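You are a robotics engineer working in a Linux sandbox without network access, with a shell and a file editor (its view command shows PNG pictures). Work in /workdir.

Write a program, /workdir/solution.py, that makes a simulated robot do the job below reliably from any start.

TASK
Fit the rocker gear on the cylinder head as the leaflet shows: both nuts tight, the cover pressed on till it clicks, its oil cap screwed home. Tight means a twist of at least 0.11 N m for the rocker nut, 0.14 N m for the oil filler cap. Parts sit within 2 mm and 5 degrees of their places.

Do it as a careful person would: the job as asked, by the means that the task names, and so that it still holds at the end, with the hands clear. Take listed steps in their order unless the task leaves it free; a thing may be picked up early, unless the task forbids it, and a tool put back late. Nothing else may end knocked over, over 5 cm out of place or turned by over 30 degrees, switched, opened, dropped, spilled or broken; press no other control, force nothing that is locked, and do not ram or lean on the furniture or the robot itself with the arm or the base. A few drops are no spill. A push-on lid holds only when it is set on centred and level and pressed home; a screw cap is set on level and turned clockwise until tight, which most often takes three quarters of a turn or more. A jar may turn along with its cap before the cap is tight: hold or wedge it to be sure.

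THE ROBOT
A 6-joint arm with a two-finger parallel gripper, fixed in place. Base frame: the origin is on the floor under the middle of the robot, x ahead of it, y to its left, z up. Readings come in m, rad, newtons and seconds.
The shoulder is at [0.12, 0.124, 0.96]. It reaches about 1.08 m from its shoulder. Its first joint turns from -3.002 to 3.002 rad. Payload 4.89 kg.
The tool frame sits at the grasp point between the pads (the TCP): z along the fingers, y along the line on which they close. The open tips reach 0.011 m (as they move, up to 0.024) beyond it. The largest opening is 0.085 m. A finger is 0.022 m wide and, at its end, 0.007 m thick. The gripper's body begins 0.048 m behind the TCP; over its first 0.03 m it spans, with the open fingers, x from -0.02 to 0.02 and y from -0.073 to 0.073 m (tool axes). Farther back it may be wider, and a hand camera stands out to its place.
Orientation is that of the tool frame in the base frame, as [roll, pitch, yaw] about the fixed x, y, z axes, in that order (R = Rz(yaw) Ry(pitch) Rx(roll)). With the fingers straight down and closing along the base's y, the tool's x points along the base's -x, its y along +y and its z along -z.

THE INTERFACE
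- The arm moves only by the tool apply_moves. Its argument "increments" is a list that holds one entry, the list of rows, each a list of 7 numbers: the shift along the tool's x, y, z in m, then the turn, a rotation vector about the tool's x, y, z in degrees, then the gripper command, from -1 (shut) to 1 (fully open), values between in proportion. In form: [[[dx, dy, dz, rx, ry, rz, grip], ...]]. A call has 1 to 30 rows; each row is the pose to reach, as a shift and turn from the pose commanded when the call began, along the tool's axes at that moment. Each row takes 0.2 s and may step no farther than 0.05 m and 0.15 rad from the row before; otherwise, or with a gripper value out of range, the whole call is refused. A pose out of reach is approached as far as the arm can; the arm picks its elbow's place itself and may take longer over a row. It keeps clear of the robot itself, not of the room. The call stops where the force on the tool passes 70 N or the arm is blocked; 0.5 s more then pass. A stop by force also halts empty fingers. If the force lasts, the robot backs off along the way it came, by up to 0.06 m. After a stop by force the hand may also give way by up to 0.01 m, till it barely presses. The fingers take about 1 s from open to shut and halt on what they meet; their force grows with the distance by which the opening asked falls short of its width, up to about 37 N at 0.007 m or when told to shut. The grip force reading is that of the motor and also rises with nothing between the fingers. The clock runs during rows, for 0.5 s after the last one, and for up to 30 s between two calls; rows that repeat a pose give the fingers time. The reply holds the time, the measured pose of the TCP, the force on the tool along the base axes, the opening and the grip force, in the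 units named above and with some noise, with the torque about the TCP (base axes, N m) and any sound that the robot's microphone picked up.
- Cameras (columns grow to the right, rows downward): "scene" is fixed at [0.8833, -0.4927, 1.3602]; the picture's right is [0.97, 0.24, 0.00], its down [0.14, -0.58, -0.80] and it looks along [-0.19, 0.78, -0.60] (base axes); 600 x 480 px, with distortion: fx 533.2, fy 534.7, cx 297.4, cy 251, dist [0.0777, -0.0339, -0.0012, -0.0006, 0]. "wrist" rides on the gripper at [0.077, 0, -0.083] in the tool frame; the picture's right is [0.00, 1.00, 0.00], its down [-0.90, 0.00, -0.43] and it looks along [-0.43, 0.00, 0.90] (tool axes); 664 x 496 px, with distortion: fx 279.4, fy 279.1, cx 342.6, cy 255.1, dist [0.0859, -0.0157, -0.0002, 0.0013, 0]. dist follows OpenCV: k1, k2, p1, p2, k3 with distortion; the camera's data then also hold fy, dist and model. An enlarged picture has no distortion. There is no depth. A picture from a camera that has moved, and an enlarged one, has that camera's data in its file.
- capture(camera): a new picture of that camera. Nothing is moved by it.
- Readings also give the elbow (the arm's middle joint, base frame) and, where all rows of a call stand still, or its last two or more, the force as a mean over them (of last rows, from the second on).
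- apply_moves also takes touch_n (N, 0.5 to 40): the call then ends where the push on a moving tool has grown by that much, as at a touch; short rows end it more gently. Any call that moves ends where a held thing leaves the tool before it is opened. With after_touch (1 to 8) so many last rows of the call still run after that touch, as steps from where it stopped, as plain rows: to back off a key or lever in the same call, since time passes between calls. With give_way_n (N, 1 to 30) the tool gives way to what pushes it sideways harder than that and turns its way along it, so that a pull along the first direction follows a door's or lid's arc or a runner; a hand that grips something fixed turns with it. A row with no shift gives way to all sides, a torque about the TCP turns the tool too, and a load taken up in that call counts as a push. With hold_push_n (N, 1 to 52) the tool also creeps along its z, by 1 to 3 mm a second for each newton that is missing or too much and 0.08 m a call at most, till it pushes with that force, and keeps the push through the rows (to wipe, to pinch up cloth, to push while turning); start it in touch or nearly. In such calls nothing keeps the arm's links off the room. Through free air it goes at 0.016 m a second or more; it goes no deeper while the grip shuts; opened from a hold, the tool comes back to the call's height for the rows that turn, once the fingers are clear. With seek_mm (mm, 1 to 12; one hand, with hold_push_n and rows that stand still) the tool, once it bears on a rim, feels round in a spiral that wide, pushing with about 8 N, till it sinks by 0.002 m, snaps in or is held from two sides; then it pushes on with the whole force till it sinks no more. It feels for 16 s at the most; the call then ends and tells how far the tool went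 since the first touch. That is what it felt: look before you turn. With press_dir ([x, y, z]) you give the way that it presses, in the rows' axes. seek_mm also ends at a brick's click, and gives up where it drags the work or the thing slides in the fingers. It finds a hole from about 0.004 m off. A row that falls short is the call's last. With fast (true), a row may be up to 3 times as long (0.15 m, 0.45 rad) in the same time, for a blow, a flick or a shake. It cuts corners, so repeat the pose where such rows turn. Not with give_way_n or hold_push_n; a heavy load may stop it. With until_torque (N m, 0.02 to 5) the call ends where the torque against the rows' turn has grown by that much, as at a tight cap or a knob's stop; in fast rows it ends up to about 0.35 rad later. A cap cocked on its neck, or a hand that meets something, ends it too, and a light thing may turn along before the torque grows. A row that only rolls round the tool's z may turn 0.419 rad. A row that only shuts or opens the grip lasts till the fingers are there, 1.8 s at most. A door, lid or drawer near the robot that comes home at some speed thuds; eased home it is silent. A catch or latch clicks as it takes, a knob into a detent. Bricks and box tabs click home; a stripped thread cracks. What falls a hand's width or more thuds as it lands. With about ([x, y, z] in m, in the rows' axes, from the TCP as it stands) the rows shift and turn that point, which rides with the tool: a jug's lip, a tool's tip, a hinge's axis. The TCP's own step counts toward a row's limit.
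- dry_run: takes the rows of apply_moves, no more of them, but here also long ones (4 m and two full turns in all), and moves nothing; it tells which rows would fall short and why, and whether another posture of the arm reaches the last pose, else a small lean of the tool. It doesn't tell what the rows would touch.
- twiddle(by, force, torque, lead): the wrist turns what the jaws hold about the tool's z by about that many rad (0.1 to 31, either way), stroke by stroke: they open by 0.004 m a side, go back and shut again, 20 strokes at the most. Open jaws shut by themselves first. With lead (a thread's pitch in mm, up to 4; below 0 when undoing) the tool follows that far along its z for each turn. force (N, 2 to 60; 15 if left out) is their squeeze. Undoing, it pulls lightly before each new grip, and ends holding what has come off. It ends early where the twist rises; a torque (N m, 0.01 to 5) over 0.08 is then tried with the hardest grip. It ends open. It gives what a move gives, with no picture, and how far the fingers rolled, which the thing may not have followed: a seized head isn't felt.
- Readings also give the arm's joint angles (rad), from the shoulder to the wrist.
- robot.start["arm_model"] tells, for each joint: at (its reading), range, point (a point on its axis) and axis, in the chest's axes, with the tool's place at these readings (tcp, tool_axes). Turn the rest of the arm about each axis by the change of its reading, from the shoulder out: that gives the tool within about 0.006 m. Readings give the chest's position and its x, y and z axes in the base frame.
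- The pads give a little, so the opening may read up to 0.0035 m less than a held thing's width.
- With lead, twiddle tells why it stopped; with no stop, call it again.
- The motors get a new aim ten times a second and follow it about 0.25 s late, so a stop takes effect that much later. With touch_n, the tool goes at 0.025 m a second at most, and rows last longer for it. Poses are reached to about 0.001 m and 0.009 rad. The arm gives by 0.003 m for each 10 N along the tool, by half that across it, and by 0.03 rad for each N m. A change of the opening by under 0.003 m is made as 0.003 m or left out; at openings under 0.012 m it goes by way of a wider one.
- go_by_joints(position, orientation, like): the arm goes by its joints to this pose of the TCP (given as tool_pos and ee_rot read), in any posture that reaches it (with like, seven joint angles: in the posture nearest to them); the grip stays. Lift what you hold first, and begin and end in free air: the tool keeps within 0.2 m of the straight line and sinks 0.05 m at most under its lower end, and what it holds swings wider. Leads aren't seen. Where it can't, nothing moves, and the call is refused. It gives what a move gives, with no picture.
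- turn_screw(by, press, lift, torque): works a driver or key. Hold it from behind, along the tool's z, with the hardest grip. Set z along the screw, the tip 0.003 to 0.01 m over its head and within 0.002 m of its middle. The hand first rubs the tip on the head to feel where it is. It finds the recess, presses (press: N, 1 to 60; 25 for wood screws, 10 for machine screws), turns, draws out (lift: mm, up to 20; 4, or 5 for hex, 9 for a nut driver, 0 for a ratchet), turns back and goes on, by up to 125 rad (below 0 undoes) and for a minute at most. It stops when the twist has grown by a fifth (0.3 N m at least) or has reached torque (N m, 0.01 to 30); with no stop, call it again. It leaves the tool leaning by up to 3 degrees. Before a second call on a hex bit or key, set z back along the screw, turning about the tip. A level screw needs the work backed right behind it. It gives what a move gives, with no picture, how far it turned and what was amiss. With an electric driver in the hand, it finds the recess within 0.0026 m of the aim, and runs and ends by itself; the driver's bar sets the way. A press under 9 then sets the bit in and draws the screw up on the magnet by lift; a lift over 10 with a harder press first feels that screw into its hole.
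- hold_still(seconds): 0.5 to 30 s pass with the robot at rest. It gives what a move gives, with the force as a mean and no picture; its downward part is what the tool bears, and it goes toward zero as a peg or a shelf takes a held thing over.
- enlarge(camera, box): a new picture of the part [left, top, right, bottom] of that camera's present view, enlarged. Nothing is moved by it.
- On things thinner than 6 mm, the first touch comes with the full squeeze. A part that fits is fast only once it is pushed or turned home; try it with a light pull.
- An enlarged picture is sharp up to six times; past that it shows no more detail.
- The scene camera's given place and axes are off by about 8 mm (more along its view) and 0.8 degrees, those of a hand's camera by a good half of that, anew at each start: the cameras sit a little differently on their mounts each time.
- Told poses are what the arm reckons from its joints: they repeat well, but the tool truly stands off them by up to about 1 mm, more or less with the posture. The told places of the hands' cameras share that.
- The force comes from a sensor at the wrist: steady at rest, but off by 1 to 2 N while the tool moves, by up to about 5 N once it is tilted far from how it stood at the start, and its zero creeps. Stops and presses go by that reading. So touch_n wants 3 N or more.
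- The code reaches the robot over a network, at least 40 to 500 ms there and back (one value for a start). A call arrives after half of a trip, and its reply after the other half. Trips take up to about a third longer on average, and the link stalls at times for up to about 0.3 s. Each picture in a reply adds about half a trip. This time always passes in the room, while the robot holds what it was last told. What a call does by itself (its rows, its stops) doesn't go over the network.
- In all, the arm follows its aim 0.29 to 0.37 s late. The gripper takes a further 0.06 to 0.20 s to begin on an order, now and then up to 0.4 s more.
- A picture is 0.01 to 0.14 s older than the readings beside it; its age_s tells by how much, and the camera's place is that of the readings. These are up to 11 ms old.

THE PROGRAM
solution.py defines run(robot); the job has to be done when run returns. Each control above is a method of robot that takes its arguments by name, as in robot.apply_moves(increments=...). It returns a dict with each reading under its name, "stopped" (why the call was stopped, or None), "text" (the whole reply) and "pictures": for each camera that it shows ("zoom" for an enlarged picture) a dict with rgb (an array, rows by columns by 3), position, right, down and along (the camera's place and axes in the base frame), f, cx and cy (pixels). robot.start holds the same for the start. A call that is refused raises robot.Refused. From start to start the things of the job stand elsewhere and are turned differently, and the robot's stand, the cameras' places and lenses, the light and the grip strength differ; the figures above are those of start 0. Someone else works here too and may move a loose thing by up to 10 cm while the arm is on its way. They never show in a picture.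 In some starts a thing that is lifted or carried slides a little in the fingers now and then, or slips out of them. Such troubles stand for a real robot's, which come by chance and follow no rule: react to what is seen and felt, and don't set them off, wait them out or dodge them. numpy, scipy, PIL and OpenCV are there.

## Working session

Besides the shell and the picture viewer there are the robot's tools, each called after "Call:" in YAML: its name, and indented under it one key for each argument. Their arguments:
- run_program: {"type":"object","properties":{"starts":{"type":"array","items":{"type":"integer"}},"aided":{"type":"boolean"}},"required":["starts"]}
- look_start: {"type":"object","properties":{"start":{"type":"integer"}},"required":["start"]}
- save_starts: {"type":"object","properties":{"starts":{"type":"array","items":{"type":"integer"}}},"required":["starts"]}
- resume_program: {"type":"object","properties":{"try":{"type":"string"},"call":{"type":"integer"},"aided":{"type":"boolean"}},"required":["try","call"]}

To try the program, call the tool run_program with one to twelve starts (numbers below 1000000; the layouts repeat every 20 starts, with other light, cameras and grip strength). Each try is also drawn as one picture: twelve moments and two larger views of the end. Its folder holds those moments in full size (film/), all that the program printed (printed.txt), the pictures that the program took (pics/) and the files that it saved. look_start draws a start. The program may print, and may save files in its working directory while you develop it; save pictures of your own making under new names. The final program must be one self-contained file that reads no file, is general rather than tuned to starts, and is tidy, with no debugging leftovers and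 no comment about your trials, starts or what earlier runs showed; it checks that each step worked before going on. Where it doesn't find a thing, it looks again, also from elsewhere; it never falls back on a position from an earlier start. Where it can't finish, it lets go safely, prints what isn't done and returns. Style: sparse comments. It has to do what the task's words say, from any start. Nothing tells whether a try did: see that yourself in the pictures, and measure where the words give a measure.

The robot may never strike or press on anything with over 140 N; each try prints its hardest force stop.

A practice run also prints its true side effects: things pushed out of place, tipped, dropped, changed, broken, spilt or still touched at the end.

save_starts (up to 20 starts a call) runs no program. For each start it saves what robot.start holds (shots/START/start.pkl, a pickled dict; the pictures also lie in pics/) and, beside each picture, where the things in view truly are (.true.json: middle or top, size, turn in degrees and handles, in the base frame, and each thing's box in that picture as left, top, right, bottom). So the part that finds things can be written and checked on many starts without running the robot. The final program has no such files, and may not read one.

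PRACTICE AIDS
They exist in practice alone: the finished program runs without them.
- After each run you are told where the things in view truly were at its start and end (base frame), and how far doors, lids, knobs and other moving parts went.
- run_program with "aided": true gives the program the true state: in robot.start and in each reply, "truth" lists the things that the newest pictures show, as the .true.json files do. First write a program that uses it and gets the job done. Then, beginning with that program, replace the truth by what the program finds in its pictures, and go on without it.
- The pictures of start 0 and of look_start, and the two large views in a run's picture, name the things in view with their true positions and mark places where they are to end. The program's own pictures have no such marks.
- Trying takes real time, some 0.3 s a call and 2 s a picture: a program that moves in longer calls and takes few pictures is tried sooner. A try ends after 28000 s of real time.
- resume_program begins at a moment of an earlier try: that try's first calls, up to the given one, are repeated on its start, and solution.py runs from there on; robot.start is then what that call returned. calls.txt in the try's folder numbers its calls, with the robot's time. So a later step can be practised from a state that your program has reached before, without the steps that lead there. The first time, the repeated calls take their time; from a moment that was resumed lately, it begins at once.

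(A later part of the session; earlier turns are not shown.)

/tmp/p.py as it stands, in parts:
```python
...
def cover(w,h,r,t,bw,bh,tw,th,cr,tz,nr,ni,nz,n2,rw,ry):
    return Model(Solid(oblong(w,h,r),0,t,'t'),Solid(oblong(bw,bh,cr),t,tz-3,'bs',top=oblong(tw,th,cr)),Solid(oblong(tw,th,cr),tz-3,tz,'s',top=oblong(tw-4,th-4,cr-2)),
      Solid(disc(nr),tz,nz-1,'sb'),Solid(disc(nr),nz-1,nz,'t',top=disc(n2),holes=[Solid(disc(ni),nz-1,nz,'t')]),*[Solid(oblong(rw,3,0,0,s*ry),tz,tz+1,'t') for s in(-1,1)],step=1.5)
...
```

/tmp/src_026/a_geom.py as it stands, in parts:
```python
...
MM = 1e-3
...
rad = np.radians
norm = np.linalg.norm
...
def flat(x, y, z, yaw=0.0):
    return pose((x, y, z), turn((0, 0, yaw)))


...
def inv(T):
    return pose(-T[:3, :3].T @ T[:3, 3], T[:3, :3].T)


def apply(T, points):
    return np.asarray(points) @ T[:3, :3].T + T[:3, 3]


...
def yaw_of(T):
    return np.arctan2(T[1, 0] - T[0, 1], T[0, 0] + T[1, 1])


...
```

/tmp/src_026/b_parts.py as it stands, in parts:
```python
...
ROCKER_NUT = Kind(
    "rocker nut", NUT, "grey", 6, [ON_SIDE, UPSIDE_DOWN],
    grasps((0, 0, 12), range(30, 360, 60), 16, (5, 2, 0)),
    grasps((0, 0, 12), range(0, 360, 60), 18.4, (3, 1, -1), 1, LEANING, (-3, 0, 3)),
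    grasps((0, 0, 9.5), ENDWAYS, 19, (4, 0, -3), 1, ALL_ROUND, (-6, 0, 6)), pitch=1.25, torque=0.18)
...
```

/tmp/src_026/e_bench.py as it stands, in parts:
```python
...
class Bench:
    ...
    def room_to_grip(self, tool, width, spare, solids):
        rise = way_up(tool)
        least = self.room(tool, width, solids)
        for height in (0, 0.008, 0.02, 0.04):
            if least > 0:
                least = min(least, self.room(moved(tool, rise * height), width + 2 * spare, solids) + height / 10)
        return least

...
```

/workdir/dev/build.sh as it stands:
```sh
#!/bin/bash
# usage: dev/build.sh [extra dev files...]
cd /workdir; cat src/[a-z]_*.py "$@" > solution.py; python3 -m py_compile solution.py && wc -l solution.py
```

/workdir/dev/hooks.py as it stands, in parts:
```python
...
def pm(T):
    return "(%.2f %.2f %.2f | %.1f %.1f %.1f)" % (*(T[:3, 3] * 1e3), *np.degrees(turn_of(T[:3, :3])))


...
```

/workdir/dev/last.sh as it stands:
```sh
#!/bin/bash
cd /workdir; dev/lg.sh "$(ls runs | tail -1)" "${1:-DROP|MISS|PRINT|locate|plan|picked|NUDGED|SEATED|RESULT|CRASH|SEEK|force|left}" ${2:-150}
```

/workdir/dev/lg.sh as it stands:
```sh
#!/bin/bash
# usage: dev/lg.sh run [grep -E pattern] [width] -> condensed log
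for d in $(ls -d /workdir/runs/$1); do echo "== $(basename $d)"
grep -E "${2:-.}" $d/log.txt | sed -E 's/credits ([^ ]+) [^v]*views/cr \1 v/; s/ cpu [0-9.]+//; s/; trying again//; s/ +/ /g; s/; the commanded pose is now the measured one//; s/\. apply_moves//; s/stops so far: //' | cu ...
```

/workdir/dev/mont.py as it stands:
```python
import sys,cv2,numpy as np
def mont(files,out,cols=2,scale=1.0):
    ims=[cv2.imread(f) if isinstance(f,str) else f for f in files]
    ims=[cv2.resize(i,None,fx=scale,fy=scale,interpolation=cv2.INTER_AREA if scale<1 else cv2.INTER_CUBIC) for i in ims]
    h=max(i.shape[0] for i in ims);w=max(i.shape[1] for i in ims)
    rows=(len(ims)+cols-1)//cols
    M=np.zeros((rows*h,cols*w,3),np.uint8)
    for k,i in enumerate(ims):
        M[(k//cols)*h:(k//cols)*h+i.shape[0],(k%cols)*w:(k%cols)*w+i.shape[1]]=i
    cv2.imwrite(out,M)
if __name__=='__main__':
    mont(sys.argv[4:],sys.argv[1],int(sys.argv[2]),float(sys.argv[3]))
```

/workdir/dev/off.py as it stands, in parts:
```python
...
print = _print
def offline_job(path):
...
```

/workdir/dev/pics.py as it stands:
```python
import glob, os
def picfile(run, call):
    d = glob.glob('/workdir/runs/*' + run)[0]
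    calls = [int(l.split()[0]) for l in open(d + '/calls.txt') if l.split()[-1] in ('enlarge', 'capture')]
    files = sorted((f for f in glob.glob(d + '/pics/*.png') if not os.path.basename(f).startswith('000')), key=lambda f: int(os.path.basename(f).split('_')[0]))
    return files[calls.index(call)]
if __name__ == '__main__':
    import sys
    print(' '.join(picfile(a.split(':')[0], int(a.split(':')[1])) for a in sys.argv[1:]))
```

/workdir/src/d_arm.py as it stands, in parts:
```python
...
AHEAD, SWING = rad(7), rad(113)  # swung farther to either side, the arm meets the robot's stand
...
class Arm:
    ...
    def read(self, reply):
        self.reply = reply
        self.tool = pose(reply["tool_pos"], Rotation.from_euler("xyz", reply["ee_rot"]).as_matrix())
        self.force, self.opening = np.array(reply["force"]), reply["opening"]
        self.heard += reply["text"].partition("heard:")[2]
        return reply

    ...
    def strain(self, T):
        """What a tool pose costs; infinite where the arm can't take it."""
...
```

```bash
cd /workdir && dev/last.sh '' 190 | head -50
```

```text
== 031_start100
[276 793s] locate rocker nut True q 0.86/0.83 cr 0.84@0 v 2 at [227.5 140.7 9.6] yaw 13.6 tilt 0.0 true-est [ 0.1 0.5 -1.2] yaw 14.0 tilt 0
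[276 793s] plan: none;
[276 793s] plan (-4.14 -7.16 34.73 | -145.6 -84.0 -25.7) w 16.0 spare 4 lean 20/20 roll 1.89/-0.13 stretch 0.949
[281 814s] PRINT the fingers met something on the way to the rocker nut
[293 843s] locate rocker cover False q 0.11/0.09 cr 0.10@0 v 3 at [317.5 60.4 43. ] yaw 127.1 tilt 0.0 true-est [ 4.6 35. -1.5] yaw 27.0 tilt 0
[301 869s] locate rocker cover True q 0.70/0.66 cr 0.68@0 v 2 at [296.6 87.9 42.3] yaw 26.8 tilt 0.0 true-est [-0.1 0.7 -0.8] yaw 27.0 tilt 0
[301 869s] SEEK rocker cover True
[305 880s] locate rocker nut True q 0.80/0.73 cr 0.77@0 v 2 at [227.5 140.8 9.8] yaw 13.7 tilt 0.0 true-est [ 0. 0.5 -1.3] yaw 14.0 tilt 0
[305 880s] plan: none;
[311 926s] locate rocker cover True q 0.72/0.65 cr 0.68@0 v 2 at [296.6 87.5 42.4] yaw 26.8 tilt 0.0 true-est [ 0.1 1. -0.9] yaw 27.0 tilt 0
[311 926s] plan (-2.62 1.51 95.17 | 44.1 164.5 -3.9) w 29.8 spare 8 lean 10/10 roll 0.08/-0.18 stretch 0.946
[318 944s] picked o 30.00 g 29 in hand (13.41 0.00 94.91 | -44.1 -164.5 3.9)
[331 974s] locate rocker nut True q 0.83/0.79 cr 0.81@0 v 2 at [227.7 140.8 9.7] yaw 13.4 tilt 0.0 true-est [-0.1 0.5 -1.3] yaw 14.0 tilt 0
[331 974s] plan: none;
[331 974s] plan (-3.18 -1.83 32.80 | -44.1 164.5 3.9) w 18.4 spare 8 lean 10/10 roll -0.67/0.11 stretch 0.954
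[338 995s] picked o 18.30 g 22 in hand (2.45 0.00 33.30 | 44.1 -164.5 -3.9)
[351 1022s] locate rocker nut True q 0.93/0.92 cr 0.92@0 v 2 at [199.3 99.8 10.1] yaw -30.2 tilt 0.0 true-est [ 0. 0.3 -1.6] yaw -30.0 tilt 0
[351 1022s] plan (0.00 0.00 34.19 | 90.0 -155.9 -0.0) w 16.0 spare 8 lean 0/0 roll -0.41/-0.02 stretch 0.942
[358 1042s] picked o 16.00 g 24 in hand (0.23 0.00 33.97 | 90.0 -155.9 -0.0)
[359 1042s]  {} F [ 0. 0. -0.4] Mz -0.030 o 7.4 g 0 stopped in row 12: the held thing left the tool
[359 1046s] PRINT the part left the fingers
[372 1101s] locate rocker nut True q 0.75/0.70 cr 0.72@0 v 2 at [103.3 55.3 9.7] yaw 33.4 tilt 0.0 true-est [-0.8 0.5 -1.3] yaw 34.0 tilt 0
[372 1101s] SEEK rocker nut True
[374 1107s] plan (0.00 0.00 34.19 | 90.0 -155.9 -0.0) w 16.0 spare 8 lean 0/0 roll -1.46/-0.02 stretch 0.838
[381 1126s] picked o 16.00 g 24 in hand (0.07 0.00 34.01 | 90.0 -155.9 -0.0)
[396 1155s] . twiddle {'by': 31.0, 'force': 20, 'torque': 0.18, 'lead': 1.25} F [-0.4 0.7 0.2] Mz 0.010 o 25.4 g 0 fingers rolled: 17.628 | strokes: 7
[397 1218s] . twiddle {'by': 31.0, 'force': 20, 'torque': 0.18, 'lead': 1.25} F [ 0. -0.2 0.2] Mz 0.000 o 25.4 g 0 fingers rolled: 15.708 | strokes: 6
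[398 1279s] . twiddle {'by': 28.096443268584473, 'force': 20, 'torque': 0.18, 'lead': 1.25} F [-0.3 0.5 -0.3] Mz -0.010 o 25.4 g 0 fingers rolled: 1.431 | strokes: 3 | stopped: the twist at 
[400 1304s] SEATED rocker nut views 1 q 0.91/0.90 n 295 off [ 0.5 -0.05 -0.09 -0.2 0.27 0. ] true-est [-0.5 0.8 -0.3] yaw 67.0 tilt 0
[400 1304s] RESULT ok rocker nut 532 s
```

```bash
cd /workdir && dev/build.sh dev/hooks.py
```

```text
2287 solution.py
```

Call:
run_program:
  starts: [95,102,103,104,105,106,107,108,109,110,115,116]
  aided: true

```text
start 95: the program ran to its end; ended at 1192 s after 401 calls; force stops 0; side effects: none; picture: runs/032_start95/film.png
truly, at the start (base frame, m): small cylinder head middle [0.269, -0.665, 0.79], turned -135.0 degrees; pushrod guide plate middle [0.307, -0.47, 0.751], turned -135.0 degrees; pushrod middle [0.403, -0.375, 0.772], turned -135.0 degrees; rocker arm middle [0.208, -0.521, 0.74], turned 94.0 degrees; rocker pivot ball middle [0.145, -0.753, 0.745], turned -135.0 degrees; pushrod middle [0.364, -0.414, 0.772], turned -135.0 degrees; rocker arm middle [0.032, -0.644, 0.736], turned -99.0 degrees; rocker pivot ball middle [0.102, -0.796, 0.745], turned -135.0 degrees; cork cover gasket middle [0.456, -0.534, 0.743], turned -135.0 degrees; rocker nut middle [-0.005, -0.835, 0.741], turned -81.0 degrees; rocker nut middle [0.334, -0.749, 0.741], turned 160.0 degrees; rocker cover middle [0.182, -0.841, 0.774], turned -162.0 degrees; oil filler cap middle [0.429, -0.301, 0.738], turned -66.0 degrees
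truly, at the end (base frame, m): small cylinder head middle [0.269, -0.665, 0.79], turned -135.0 degrees; cork cover gasket middle [0.275, -0.671, 0.793], turned -135.0 degrees; rocker cover middle [0.275, -0.672, 0.837], turned -135.0 degrees; oil filler cap middle [0.275, -0.672, 0.879], turned -33.0 degrees; cylinder head board middle [0.265, -0.661, 0.741], turned -135.0 degrees; cylinder head leaflet middle [0.507, -0.884, 0.853], turned -123.0 degrees

start 102: the program ran to its end; ended at 1378 s after 429 calls; force stops 0; side effects: none; picture: runs/032_start102/film.png
truly, at the start (base frame, m): small cylinder head middle [0.645, 0.142, 0.79], turned -116.0 degrees; pushrod guide plate middle [0.506, 0.272, 0.751], turned -45.0 degrees; pushrod middle [0.41, 0.368, 0.772], turned -45.0 degrees; rocker arm middle [0.669, 0.343, 0.74], turned 4.0 degrees; rocker pivot ball middle [0.788, 0.11, 0.745], turned -45.0 degrees; pushrod middle [0.449, 0.329, 0.772], turned -45.0 degrees; rocker arm middle [0.83, -0.067, 0.74], turned -158.0 degrees; rocker pivot ball middle [0.831, 0.067, 0.745], turned -45.0 degrees; cork cover gasket middle [0.569, 0.421, 0.743], turned -45.0 degrees; rocker nut middle [0.943, 0.044, 0.741], turned 70.0 degrees; rocker nut middle [0.782, -0.128, 0.728], turned -47.0 degrees; rocker cover middle [0.909, 0.138, 0.774], turned -45.0 degrees; oil filler cap middle [0.812, 0.231, 0.74], turned -164.0 degrees
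truly, at the end (base frame, m): small cylinder head middle [0.645, 0.142, 0.79], turned -116.0 degrees; cork cover gasket middle [0.653, 0.139, 0.793], turned 64.0 degrees; rocker cover middle [0.653, 0.138, 0.837], turned -116.0 degrees; oil filler cap middle [0.653, 0.138, 0.879], turned -19.0 degrees; cylinder head board middle [0.697, 0.23, 0.741], turned -45.0 degrees

start 103: the program ran to its end; ended at 1293 s after 406 calls; force stops 0; side effects: none; picture: runs/032_start103/film.png
truly, at the start (base frame, m): small cylinder head middle [0.632, 0.178, 0.79], turned 130.0 degrees; pushrod guide plate middle [0.47, 0.166, 0.751], turned -45.0 degrees; pushrod middle [0.375, 0.262, 0.772], turned -45.0 degrees; rocker arm middle [0.83, 0.121, 0.74], turned -164.0 degrees; rocker pivot ball middle [0.753, 0.004, 0.745], turned -45.0 degrees; pushrod middle [0.414, 0.223, 0.772], turned -45.0 degrees; rocker arm middle [0.796, 0.042, 0.74], turned 47.0 degrees; rocker pivot ball middle [0.795, -0.039, 0.745], turned -45.0 degrees; cork cover gasket middle [0.534, 0.315, 0.743], turned -45.0 degrees; rocker nut middle [0.753, -0.18, 0.741], turned -21.0 degrees; rocker nut middle [0.74, 0.042, 0.741], turned 58.0 degrees; rocker cover middle [0.876, -0.214, 0.771], turned -163.0 degrees; oil filler cap middle [0.53, 0.035, 0.74], turned -56.0 degrees
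truly, at the end (base frame, m): small cylinder head middle [0.632, 0.178, 0.79], turned 130.0 degrees; cork cover gasket middle [0.626, 0.173, 0.793], turned -51.0 degrees; rocker cover middle [0.625, 0.173, 0.837], turned -50.0 degrees; oil filler cap middle [0.625, 0.173, 0.879], turned 94.0 degrees; cylinder head board middle [0.661, 0.124, 0.741], turned -45.0 degrees; cylinder head leaflet middle [0.915, 0.311, 0.853], turned -47.0 degrees

start 104: the program ran to its end; ended at 1500 s after 508 calls; force stops 0; side effects: none; picture: runs/032_start104/film.png
truly, at the start (base frame, m): small cylinder head middle [0.726, 0.196, 0.79], turned 38.0 degrees; pushrod guide plate middle [0.506, 0.202, 0.751], turned -45.0 degrees; pushrod middle [0.41, 0.297, 0.772], turned -45.0 degrees; rocker arm middle [0.813, 0.09, 0.74], turned 149.0 degrees; rocker pivot ball middle [0.788, 0.039, 0.745], turned -45.0 degrees; pushrod middle [0.449, 0.258, 0.772], turned -45.0 degrees; rocker arm middle [0.816, -0.072, 0.74], turned -123.0 degrees; rocker pivot ball middle [0.831, -0.004, 0.745], turned -45.0 degrees; cork cover gasket middle [0.569, 0.35, 0.743], turned -45.0 degrees; rocker nut middle [0.759, -0.141, 0.741], turned 164.0 degrees; rocker nut middle [0.879, -0.158, 0.741], turned -76.0 degrees; rocker cover middle [0.986, -0.001, 0.774], turned -64.0 degrees; oil filler cap middle [0.639, -0.035, 0.737], turned -107.0 degrees
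truly, at the end (base frame, m): small cylinder head middle [0.726, 0.196, 0.79], turned 38.0 degrees; cork cover gasket middle [0.721, 0.202, 0.793], turned 38.0 degrees; rocker cover middle [0.72, 0.203, 0.837], turned -142.0 degrees; oil filler cap middle [0.72, 0.203, 0.879], turned 24.0 degrees; cylinder head board middle [0.697, 0.159, 0.741], turned -45.0 degrees; cylinder head leaflet middle [0.908, 0.406, 0.853], turned -38.0 degrees
the part left the fingers; trying again
the part left the fingers; trying again
the part left the fingers; trying again
the part left the fingers; trying again

start 105: the program ran to its end; ended at 1263 s after 425 calls; force stops 0; side effects: none; picture: runs/032_start105/film.png
truly, at the start (base frame, m): small cylinder head middle [0.78, 0.285, 0.79], turned 177.0 degrees; pushrod guide plate middle [0.576, 0.272, 0.751], turned -45.0 degrees; pushrod middle [0.481, 0.368, 0.772], turned -45.0 degrees; rocker arm middle [0.658, 0.176, 0.74], turned -120.0 degrees; rocker pivot ball middle [0.859, 0.11, 0.745], turned -45.0 degrees; pushrod middle [0.52, 0.329, 0.772], turned -45.0 degrees; rocker arm middle [0.881, -0.096, 0.74], turned 160.0 degrees; rocker pivot ball middle [0.902, 0.067, 0.745], turned -45.0 degrees; cork cover gasket middle [0.64, 0.421, 0.743], turned -45.0 degrees; rocker nut middle [0.634, 0.139, 0.741], turned -14.0 degrees; rocker nut middle [0.742, 0.035, 0.741], turned -73.0 degrees; rocker cover middle [1.043, 0.046, 0.774], turned -26.0 degrees; oil filler cap middle [0.675, 0.509, 0.74], turned 120.0 degrees
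truly, at the end (base frame, m): small cylinder head middle [0.78, 0.285, 0.79], turned 177.0 degrees; cork cover gasket middle [0.78, 0.277, 0.793], turned -3.0 degrees; rocker cover middle [0.78, 0.276, 0.837], turned -3.0 degrees; oil filler cap middle [0.78, 0.276, 0.879], turned -113.0 degrees; cylinder head board middle [0.767, 0.23, 0.741], turned -45.0 degrees; cylinder head leaflet middle [1.033, 0.422, 0.853], turned -55.0 degrees
the oil cap has moved; trying again

start 106: the program ran to its end; ended at 1272 s after 422 calls; force stops 0; side effects: none; picture: runs/032_start106/film.png
truly, at the start (base frame, m): small cylinder head middle [0.74, 0.188, 0.79], turned 26.0 degrees; pushrod guide plate middle [0.506, 0.202, 0.751], turned -45.0 degrees; pushrod middle [0.41, 0.297, 0.772], turned -45.0 degrees; rocker arm middle [0.894, -0.121, 0.74], turned 36.0 degrees; rocker pivot ball middle [0.788, 0.039, 0.745], turned -45.0 degrees; pushrod middle [0.449, 0.258, 0.772], turned -45.0 degrees; rocker arm middle [0.761, -0.017, 0.74], turned 19.0 degrees; rocker pivot ball middle [0.831, -0.004, 0.745], turned -45.0 degrees; cork cover gasket middle [0.569, 0.35, 0.743], turned -45.0 degrees; rocker nut middle [0.928, -0.067, 0.741], turned -61.0 degrees; rocker nut middle [0.814, -0.155, 0.741], turned -31.0 degrees; rocker cover middle [0.931, 0.065, 0.774], turned -137.0 degrees; oil filler cap middle [0.324, 0.291, 0.737], turned 83.0 degrees; cylinder head board middle [0.697, 0.159, 0.741], turned -45.0 degrees
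truly, at the end (base frame, m): small cylinder head middle [0.74, 0.188, 0.79], turned 26.0 degrees; cork cover gasket middle [0.737, 0.195, 0.793], turned 26.0 degrees; rocker cover middle [0.736, 0.196, 0.837], turned -154.0 degrees; oil filler cap middle [0.736, 0.196, 0.879], turned 137.0 degrees; cylinder head board middle [0.697, 0.159, 0.741], turned -45.0 degrees; cylinder head leaflet middle [0.901, 0.363, 0.853], turned -45.0 degrees

start 107: the program ran to its end; ended at 1395 s after 476 calls; force stops 0; side effects: none; picture: runs/032_start107/film.png
truly, at the start (base frame, m): small cylinder head middle [0.386, -0.701, 0.79], turned -84.0 degrees; pushrod guide plate middle [0.585, -0.55, 0.751], turned -180.0 degrees; pushrod middle [0.72, -0.55, 0.772], turned -180.0 degrees; rocker arm middle [0.475, -0.54, 0.74], turned -102.0 degrees; rocker pivot ball middle [0.27, -0.635, 0.745], turned -180.0 degrees; pushrod middle [0.665, -0.55, 0.772], turned -180.0 degrees; rocker arm middle [0.083, -0.478, 0.736], turned -137.0 degrees; rocker pivot ball middle [0.21, -0.635, 0.745], turned -180.0 degrees; cork cover gasket middle [0.645, -0.7, 0.743], turned -180.0 degrees; rocker nut middle [0.191, -0.461, 0.728], turned -3.0 degrees; rocker nut middle [0.349, -0.547, 0.741], turned 147.0 degrees; rocker cover middle [0.058, -0.691, 0.774], turned 48.0 degrees; oil filler cap middle [0.352, -0.487, 0.74], turned 80.0 degrees
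truly, at the end (base frame, m): small cylinder head middle [0.386, -0.701, 0.79], turned -84.0 degrees; cork cover gasket middle [0.395, -0.7, 0.793], turned -84.0 degrees; rocker cover middle [0.395, -0.7, 0.837], turned 96.0 degrees; oil filler cap middle [0.395, -0.7, 0.879], turned -144.0 degrees; cylinder head board middle [0.42, -0.655, 0.741], turned -180.0 degrees; cylinder head leaflet middle [0.497, -0.97, 0.853], turned -176.0 degrees
the rocker nut has moved; trying again

start 108: the program ran to its end; ended at 1685 s after 555 calls; force stops 0; side effects: none; picture: runs/032_start108/film.png
truly, at the start (base frame, m): small cylinder head middle [0.43, 0.661, 0.79], turned 0.0 degrees; pushrod guide plate middle [0.265, 0.55, 0.751], turned 0.0 degrees; pushrod middle [0.13, 0.55, 0.772], turned 0.0 degrees; rocker arm middle [0.676, 0.49, 0.74], turned 103.0 degrees; rocker pivot ball middle [0.58, 0.635, 0.745], turned 0.0 degrees; pushrod middle [0.185, 0.55, 0.772], turned 0.0 degrees; rocker arm middle [0.743, 0.565, 0.74], turned -81.0 degrees; rocker pivot ball middle [0.64, 0.635, 0.745], turned 0.0 degrees; cork cover gasket middle [0.205, 0.7, 0.743], turned 0.0 degrees; rocker nut middle [0.755, 0.655, 0.741], turned -135.0 degrees; rocker nut middle [0.44, 0.492, 0.741], turned -58.0 degrees; rocker cover middle [0.612, 0.747, 0.774], turned -162.0 degrees; oil filler cap middle [0.059, 0.571, 0.738], turned -88.0 degrees; cylinder head board middle [0.43, 0.655, 0.741], turned 0.0 degrees
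truly, at the end (base frame, m): small cylinder head middle [0.43, 0.661, 0.79], turned 0.0 degrees; cork cover gasket middle [0.43, 0.669, 0.793], turned 0.0 degrees; rocker cover middle [0.43, 0.67, 0.837], turned -180.0 degrees; oil filler cap middle [0.43, 0.67, 0.879], turned -65.0 degrees; cylinder head board middle [0.43, 0.655, 0.741], turned 0.0 degrees; cylinder head leaflet middle [0.45, 0.969, 0.853], turned 5.0 degrees
the part left the fingers; trying again
the part left the fingers; trying again
the part left the fingers; trying again
the rocker nut has moved; trying again
the part left the fingers; trying again

start 109: the program ran to its end; ended at 1328 s after 448 calls; force stops 0; side effects: none; picture: runs/032_start109/film.png
truly, at the start (base frame, m): small cylinder head middle [0.748, 0.118, 0.79], turned 132.0 degrees; pushrod guide plate middle [0.576, 0.202, 0.751], turned -45.0 degrees; pushrod middle [0.481, 0.297, 0.772], turned -45.0 degrees; rocker arm middle [0.885, -0.173, 0.74], turned -174.0 degrees; rocker pivot ball middle [0.859, 0.039, 0.745], turned -45.0 degrees; pushrod middle [0.52, 0.258, 0.772], turned -45.0 degrees; rocker arm middle [0.973, 0.072, 0.74], turned 0.0 degrees; rocker pivot ball middle [0.902, -0.004, 0.745], turned -45.0 degrees; cork cover gasket middle [0.64, 0.35, 0.743], turned -45.0 degrees; rocker nut middle [0.812, 0.209, 0.741], turned 93.0 degrees; rocker nut middle [0.675, 0.014, 0.741], turned 73.0 degrees; rocker cover middle [1.016, -0.143, 0.771], turned 144.0 degrees; oil filler cap middle [0.513, 0.397, 0.74], turned -131.0 degrees; cylinder head board middle [0.767, 0.159, 0.741], turned -45.0 degrees
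truly, at the end (base frame, m): small cylinder head middle [0.748, 0.118, 0.79], turned 132.0 degrees; cork cover gasket middle [0.742, 0.112, 0.793], turned -48.0 degrees; rocker cover middle [0.741, 0.112, 0.837], turned 132.0 degrees; oil filler cap middle [0.741, 0.112, 0.879], turned -12.0 degrees; cylinder head board middle [0.767, 0.159, 0.741], turned -45.0 degrees; cylinder head leaflet middle [0.945, 0.441, 0.853], turned -41.0 degrees
the part left the fingers; trying again

start 110: the program ran to its end; ended at 1513 s after 462 calls; force stops 0; side effects: none; picture: runs/032_start110/film.png
truly, at the start (base frame, m): small cylinder head middle [0.725, 0.291, 0.79], turned -50.0 degrees; pushrod guide plate middle [0.576, 0.343, 0.751], turned -45.0 degrees; pushrod middle [0.481, 0.438, 0.772], turned -45.0 degrees; rocker arm middle [0.908, -0.033, 0.74], turned -40.0 degrees; rocker pivot ball middle [0.859, 0.18, 0.745], turned -45.0 degrees; pushrod middle [0.52, 0.4, 0.772], turned -45.0 degrees; rocker arm middle [0.815, 0.018, 0.74], turned 71.0 degrees; rocker pivot ball middle [0.902, 0.138, 0.745], turned -45.0 degrees; cork cover gasket middle [0.64, 0.491, 0.743], turned -45.0 degrees; rocker nut middle [0.923, 0.313, 0.741], turned -134.0 degrees; rocker nut middle [0.96, 0.229, 0.741], turned 93.0 degrees; rocker cover middle [1.055, 0.113, 0.774], turned 126.0 degrees; oil filler cap middle [0.657, 0.172, 0.74], turned -76.0 degrees; cylinder head board middle [0.767, 0.301, 0.741], turned -45.0 degrees
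truly, at the end (base frame, m): small cylinder head middle [0.724, 0.291, 0.79], turned -50.0 degrees; cork cover gasket middle [0.73, 0.296, 0.793], turned -50.0 degrees; rocker cover middle [0.731, 0.296, 0.837], turned 130.0 degrees; oil filler cap middle [0.731, 0.296, 0.879], turned 75.0 degrees; cylinder head board middle [0.767, 0.301, 0.741], turned -45.0 degrees; cylinder head leaflet middle [0.964, 0.562, 0.853], turned -35.0 degrees
the part left the fingers; trying again

start 115: the program ran to its end; ended at 1495 s after 518 calls; force stops 0; side effects: none; picture: runs/032_start115/film.png
truly, at the start (base frame, m): small cylinder head middle [0.269, -0.665, 0.79], turned -135.0 degrees; pushrod guide plate middle [0.308, -0.47, 0.751], turned -135.0 degrees; pushrod middle [0.403, -0.375, 0.772], turned -135.0 degrees; rocker arm middle [0.208, -0.521, 0.74], turned 94.0 degrees; rocker pivot ball middle [0.145, -0.753, 0.745], turned -135.0 degrees; pushrod middle [0.364, -0.414, 0.772], turned -135.0 degrees; rocker arm middle [0.032, -0.644, 0.736], turned -99.0 degrees; rocker pivot ball middle [0.103, -0.795, 0.745], turned -135.0 degrees; cork cover gasket middle [0.456, -0.534, 0.743], turned -135.0 degrees; rocker nut middle [-0.005, -0.835, 0.741], turned -81.0 degrees; rocker nut middle [0.334, -0.749, 0.741], turned 160.0 degrees; rocker cover middle [0.182, -0.841, 0.774], turned -162.0 degrees; oil filler cap middle [0.429, -0.301, 0.738], turned -66.0 degrees
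truly, at the end (base frame, m): small cylinder head middle [0.269, -0.666, 0.79], turned -135.0 degrees; cork cover gasket middle [0.275, -0.672, 0.793], turned -135.0 degrees; rocker cover middle [0.276, -0.672, 0.837], turned -135.0 degrees; oil filler cap middle [0.276, -0.672, 0.879], turned -36.0 degrees; cylinder head board middle [0.265, -0.661, 0.741], turned -135.0 degrees; cylinder head leaflet middle [0.507, -0.883, 0.853], turned -123.0 degrees
the part left the fingers; trying again
the part left the fingers; trying again
the part left the fingers; trying again

start 116: the program ran to its end; ended at 1719 s after 421 calls; force stops 0; side effects: none; picture: runs/032_start116/film.png
truly, at the start (base frame, m): small cylinder head middle [0.65, -0.547, 0.79], turned -8.0 degrees; pushrod guide plate middle [0.661, -0.329, 0.751], turned -135.0 degrees; pushrod middle [0.757, -0.233, 0.772], turned -135.0 degrees; rocker arm middle [0.395, -0.804, 0.739], turned -27.0 degrees; rocker pivot ball middle [0.499, -0.612, 0.745], turned -135.0 degrees; pushrod middle [0.718, -0.272, 0.772], turned -135.0 degrees; rocker arm middle [0.448, -0.505, 0.74], turned 5.0 degrees; rocker pivot ball middle [0.456, -0.654, 0.745], turned -135.0 degrees; cork cover gasket middle [0.81, -0.392, 0.743], turned -135.0 degrees; rocker nut middle [0.378, -0.749, 0.741], turned -25.0 degrees; rocker nut middle [0.327, -0.549, 0.729], turned 107.0 degrees; rocker cover middle [0.297, -0.703, 0.774], turned -56.0 degrees; oil filler cap middle [0.621, -0.262, 0.736], turned 174.0 degrees
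truly, at the end (base frame, m): small cylinder head middle [0.65, -0.547, 0.79], turned -8.0 degrees; pushrod guide plate middle [0.653, -0.525, 0.807], turned 172.0 degrees; rocker arm middle [0.673, -0.541, 0.832], turned -8.0 degrees; rocker pivot ball middle [0.63, -0.532, 0.833], turned -128.0 degrees; pushrod middle [0.633, -0.512, 0.786], turned 155.0 degrees; rocker arm middle [0.63, -0.535, 0.832], turned -7.0 degrees; rocker pivot ball middle [0.673, -0.538, 0.833], turned -106.0 degrees; cork cover gasket middle [0.81, -0.392, 0.743], turned -135.0 degrees; rocker nut middle [0.378, -0.749, 0.741], turned -25.0 degrees; rocker nut middle [0.327, -0.549, 0.729], turned 107.0 degrees; rocker cover middle [0.297, -0.703, 0.774], turned -56.0 degrees; oil filler cap middle [0.621, -0.262, 0.736], turned 174.0 degrees
there is no way to grip the rocker nut; trying again
there is no way to grip the rocker nut; trying again
there is no way to grip the rocker nut; trying again
there is no way to grip the rocker nut; trying again
there is no way to grip the rocker nut; trying again
there is no way to grip the rocker nut; trying again
there is no way to grip the rocker nut; trying again
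there is no way to grip the rocker nut; trying again
there is no way to grip the rocker nut; trying again
there is no way to grip the rocker nut; trying again
there is no way to grip the rocker nut; trying again
there is no way to grip the rocker nut; trying again
Stopped: the rocker nut can't be brought to its place. Not fitted: rocker nut, rocker nut, gasket, rocker cover, oil cap.
```

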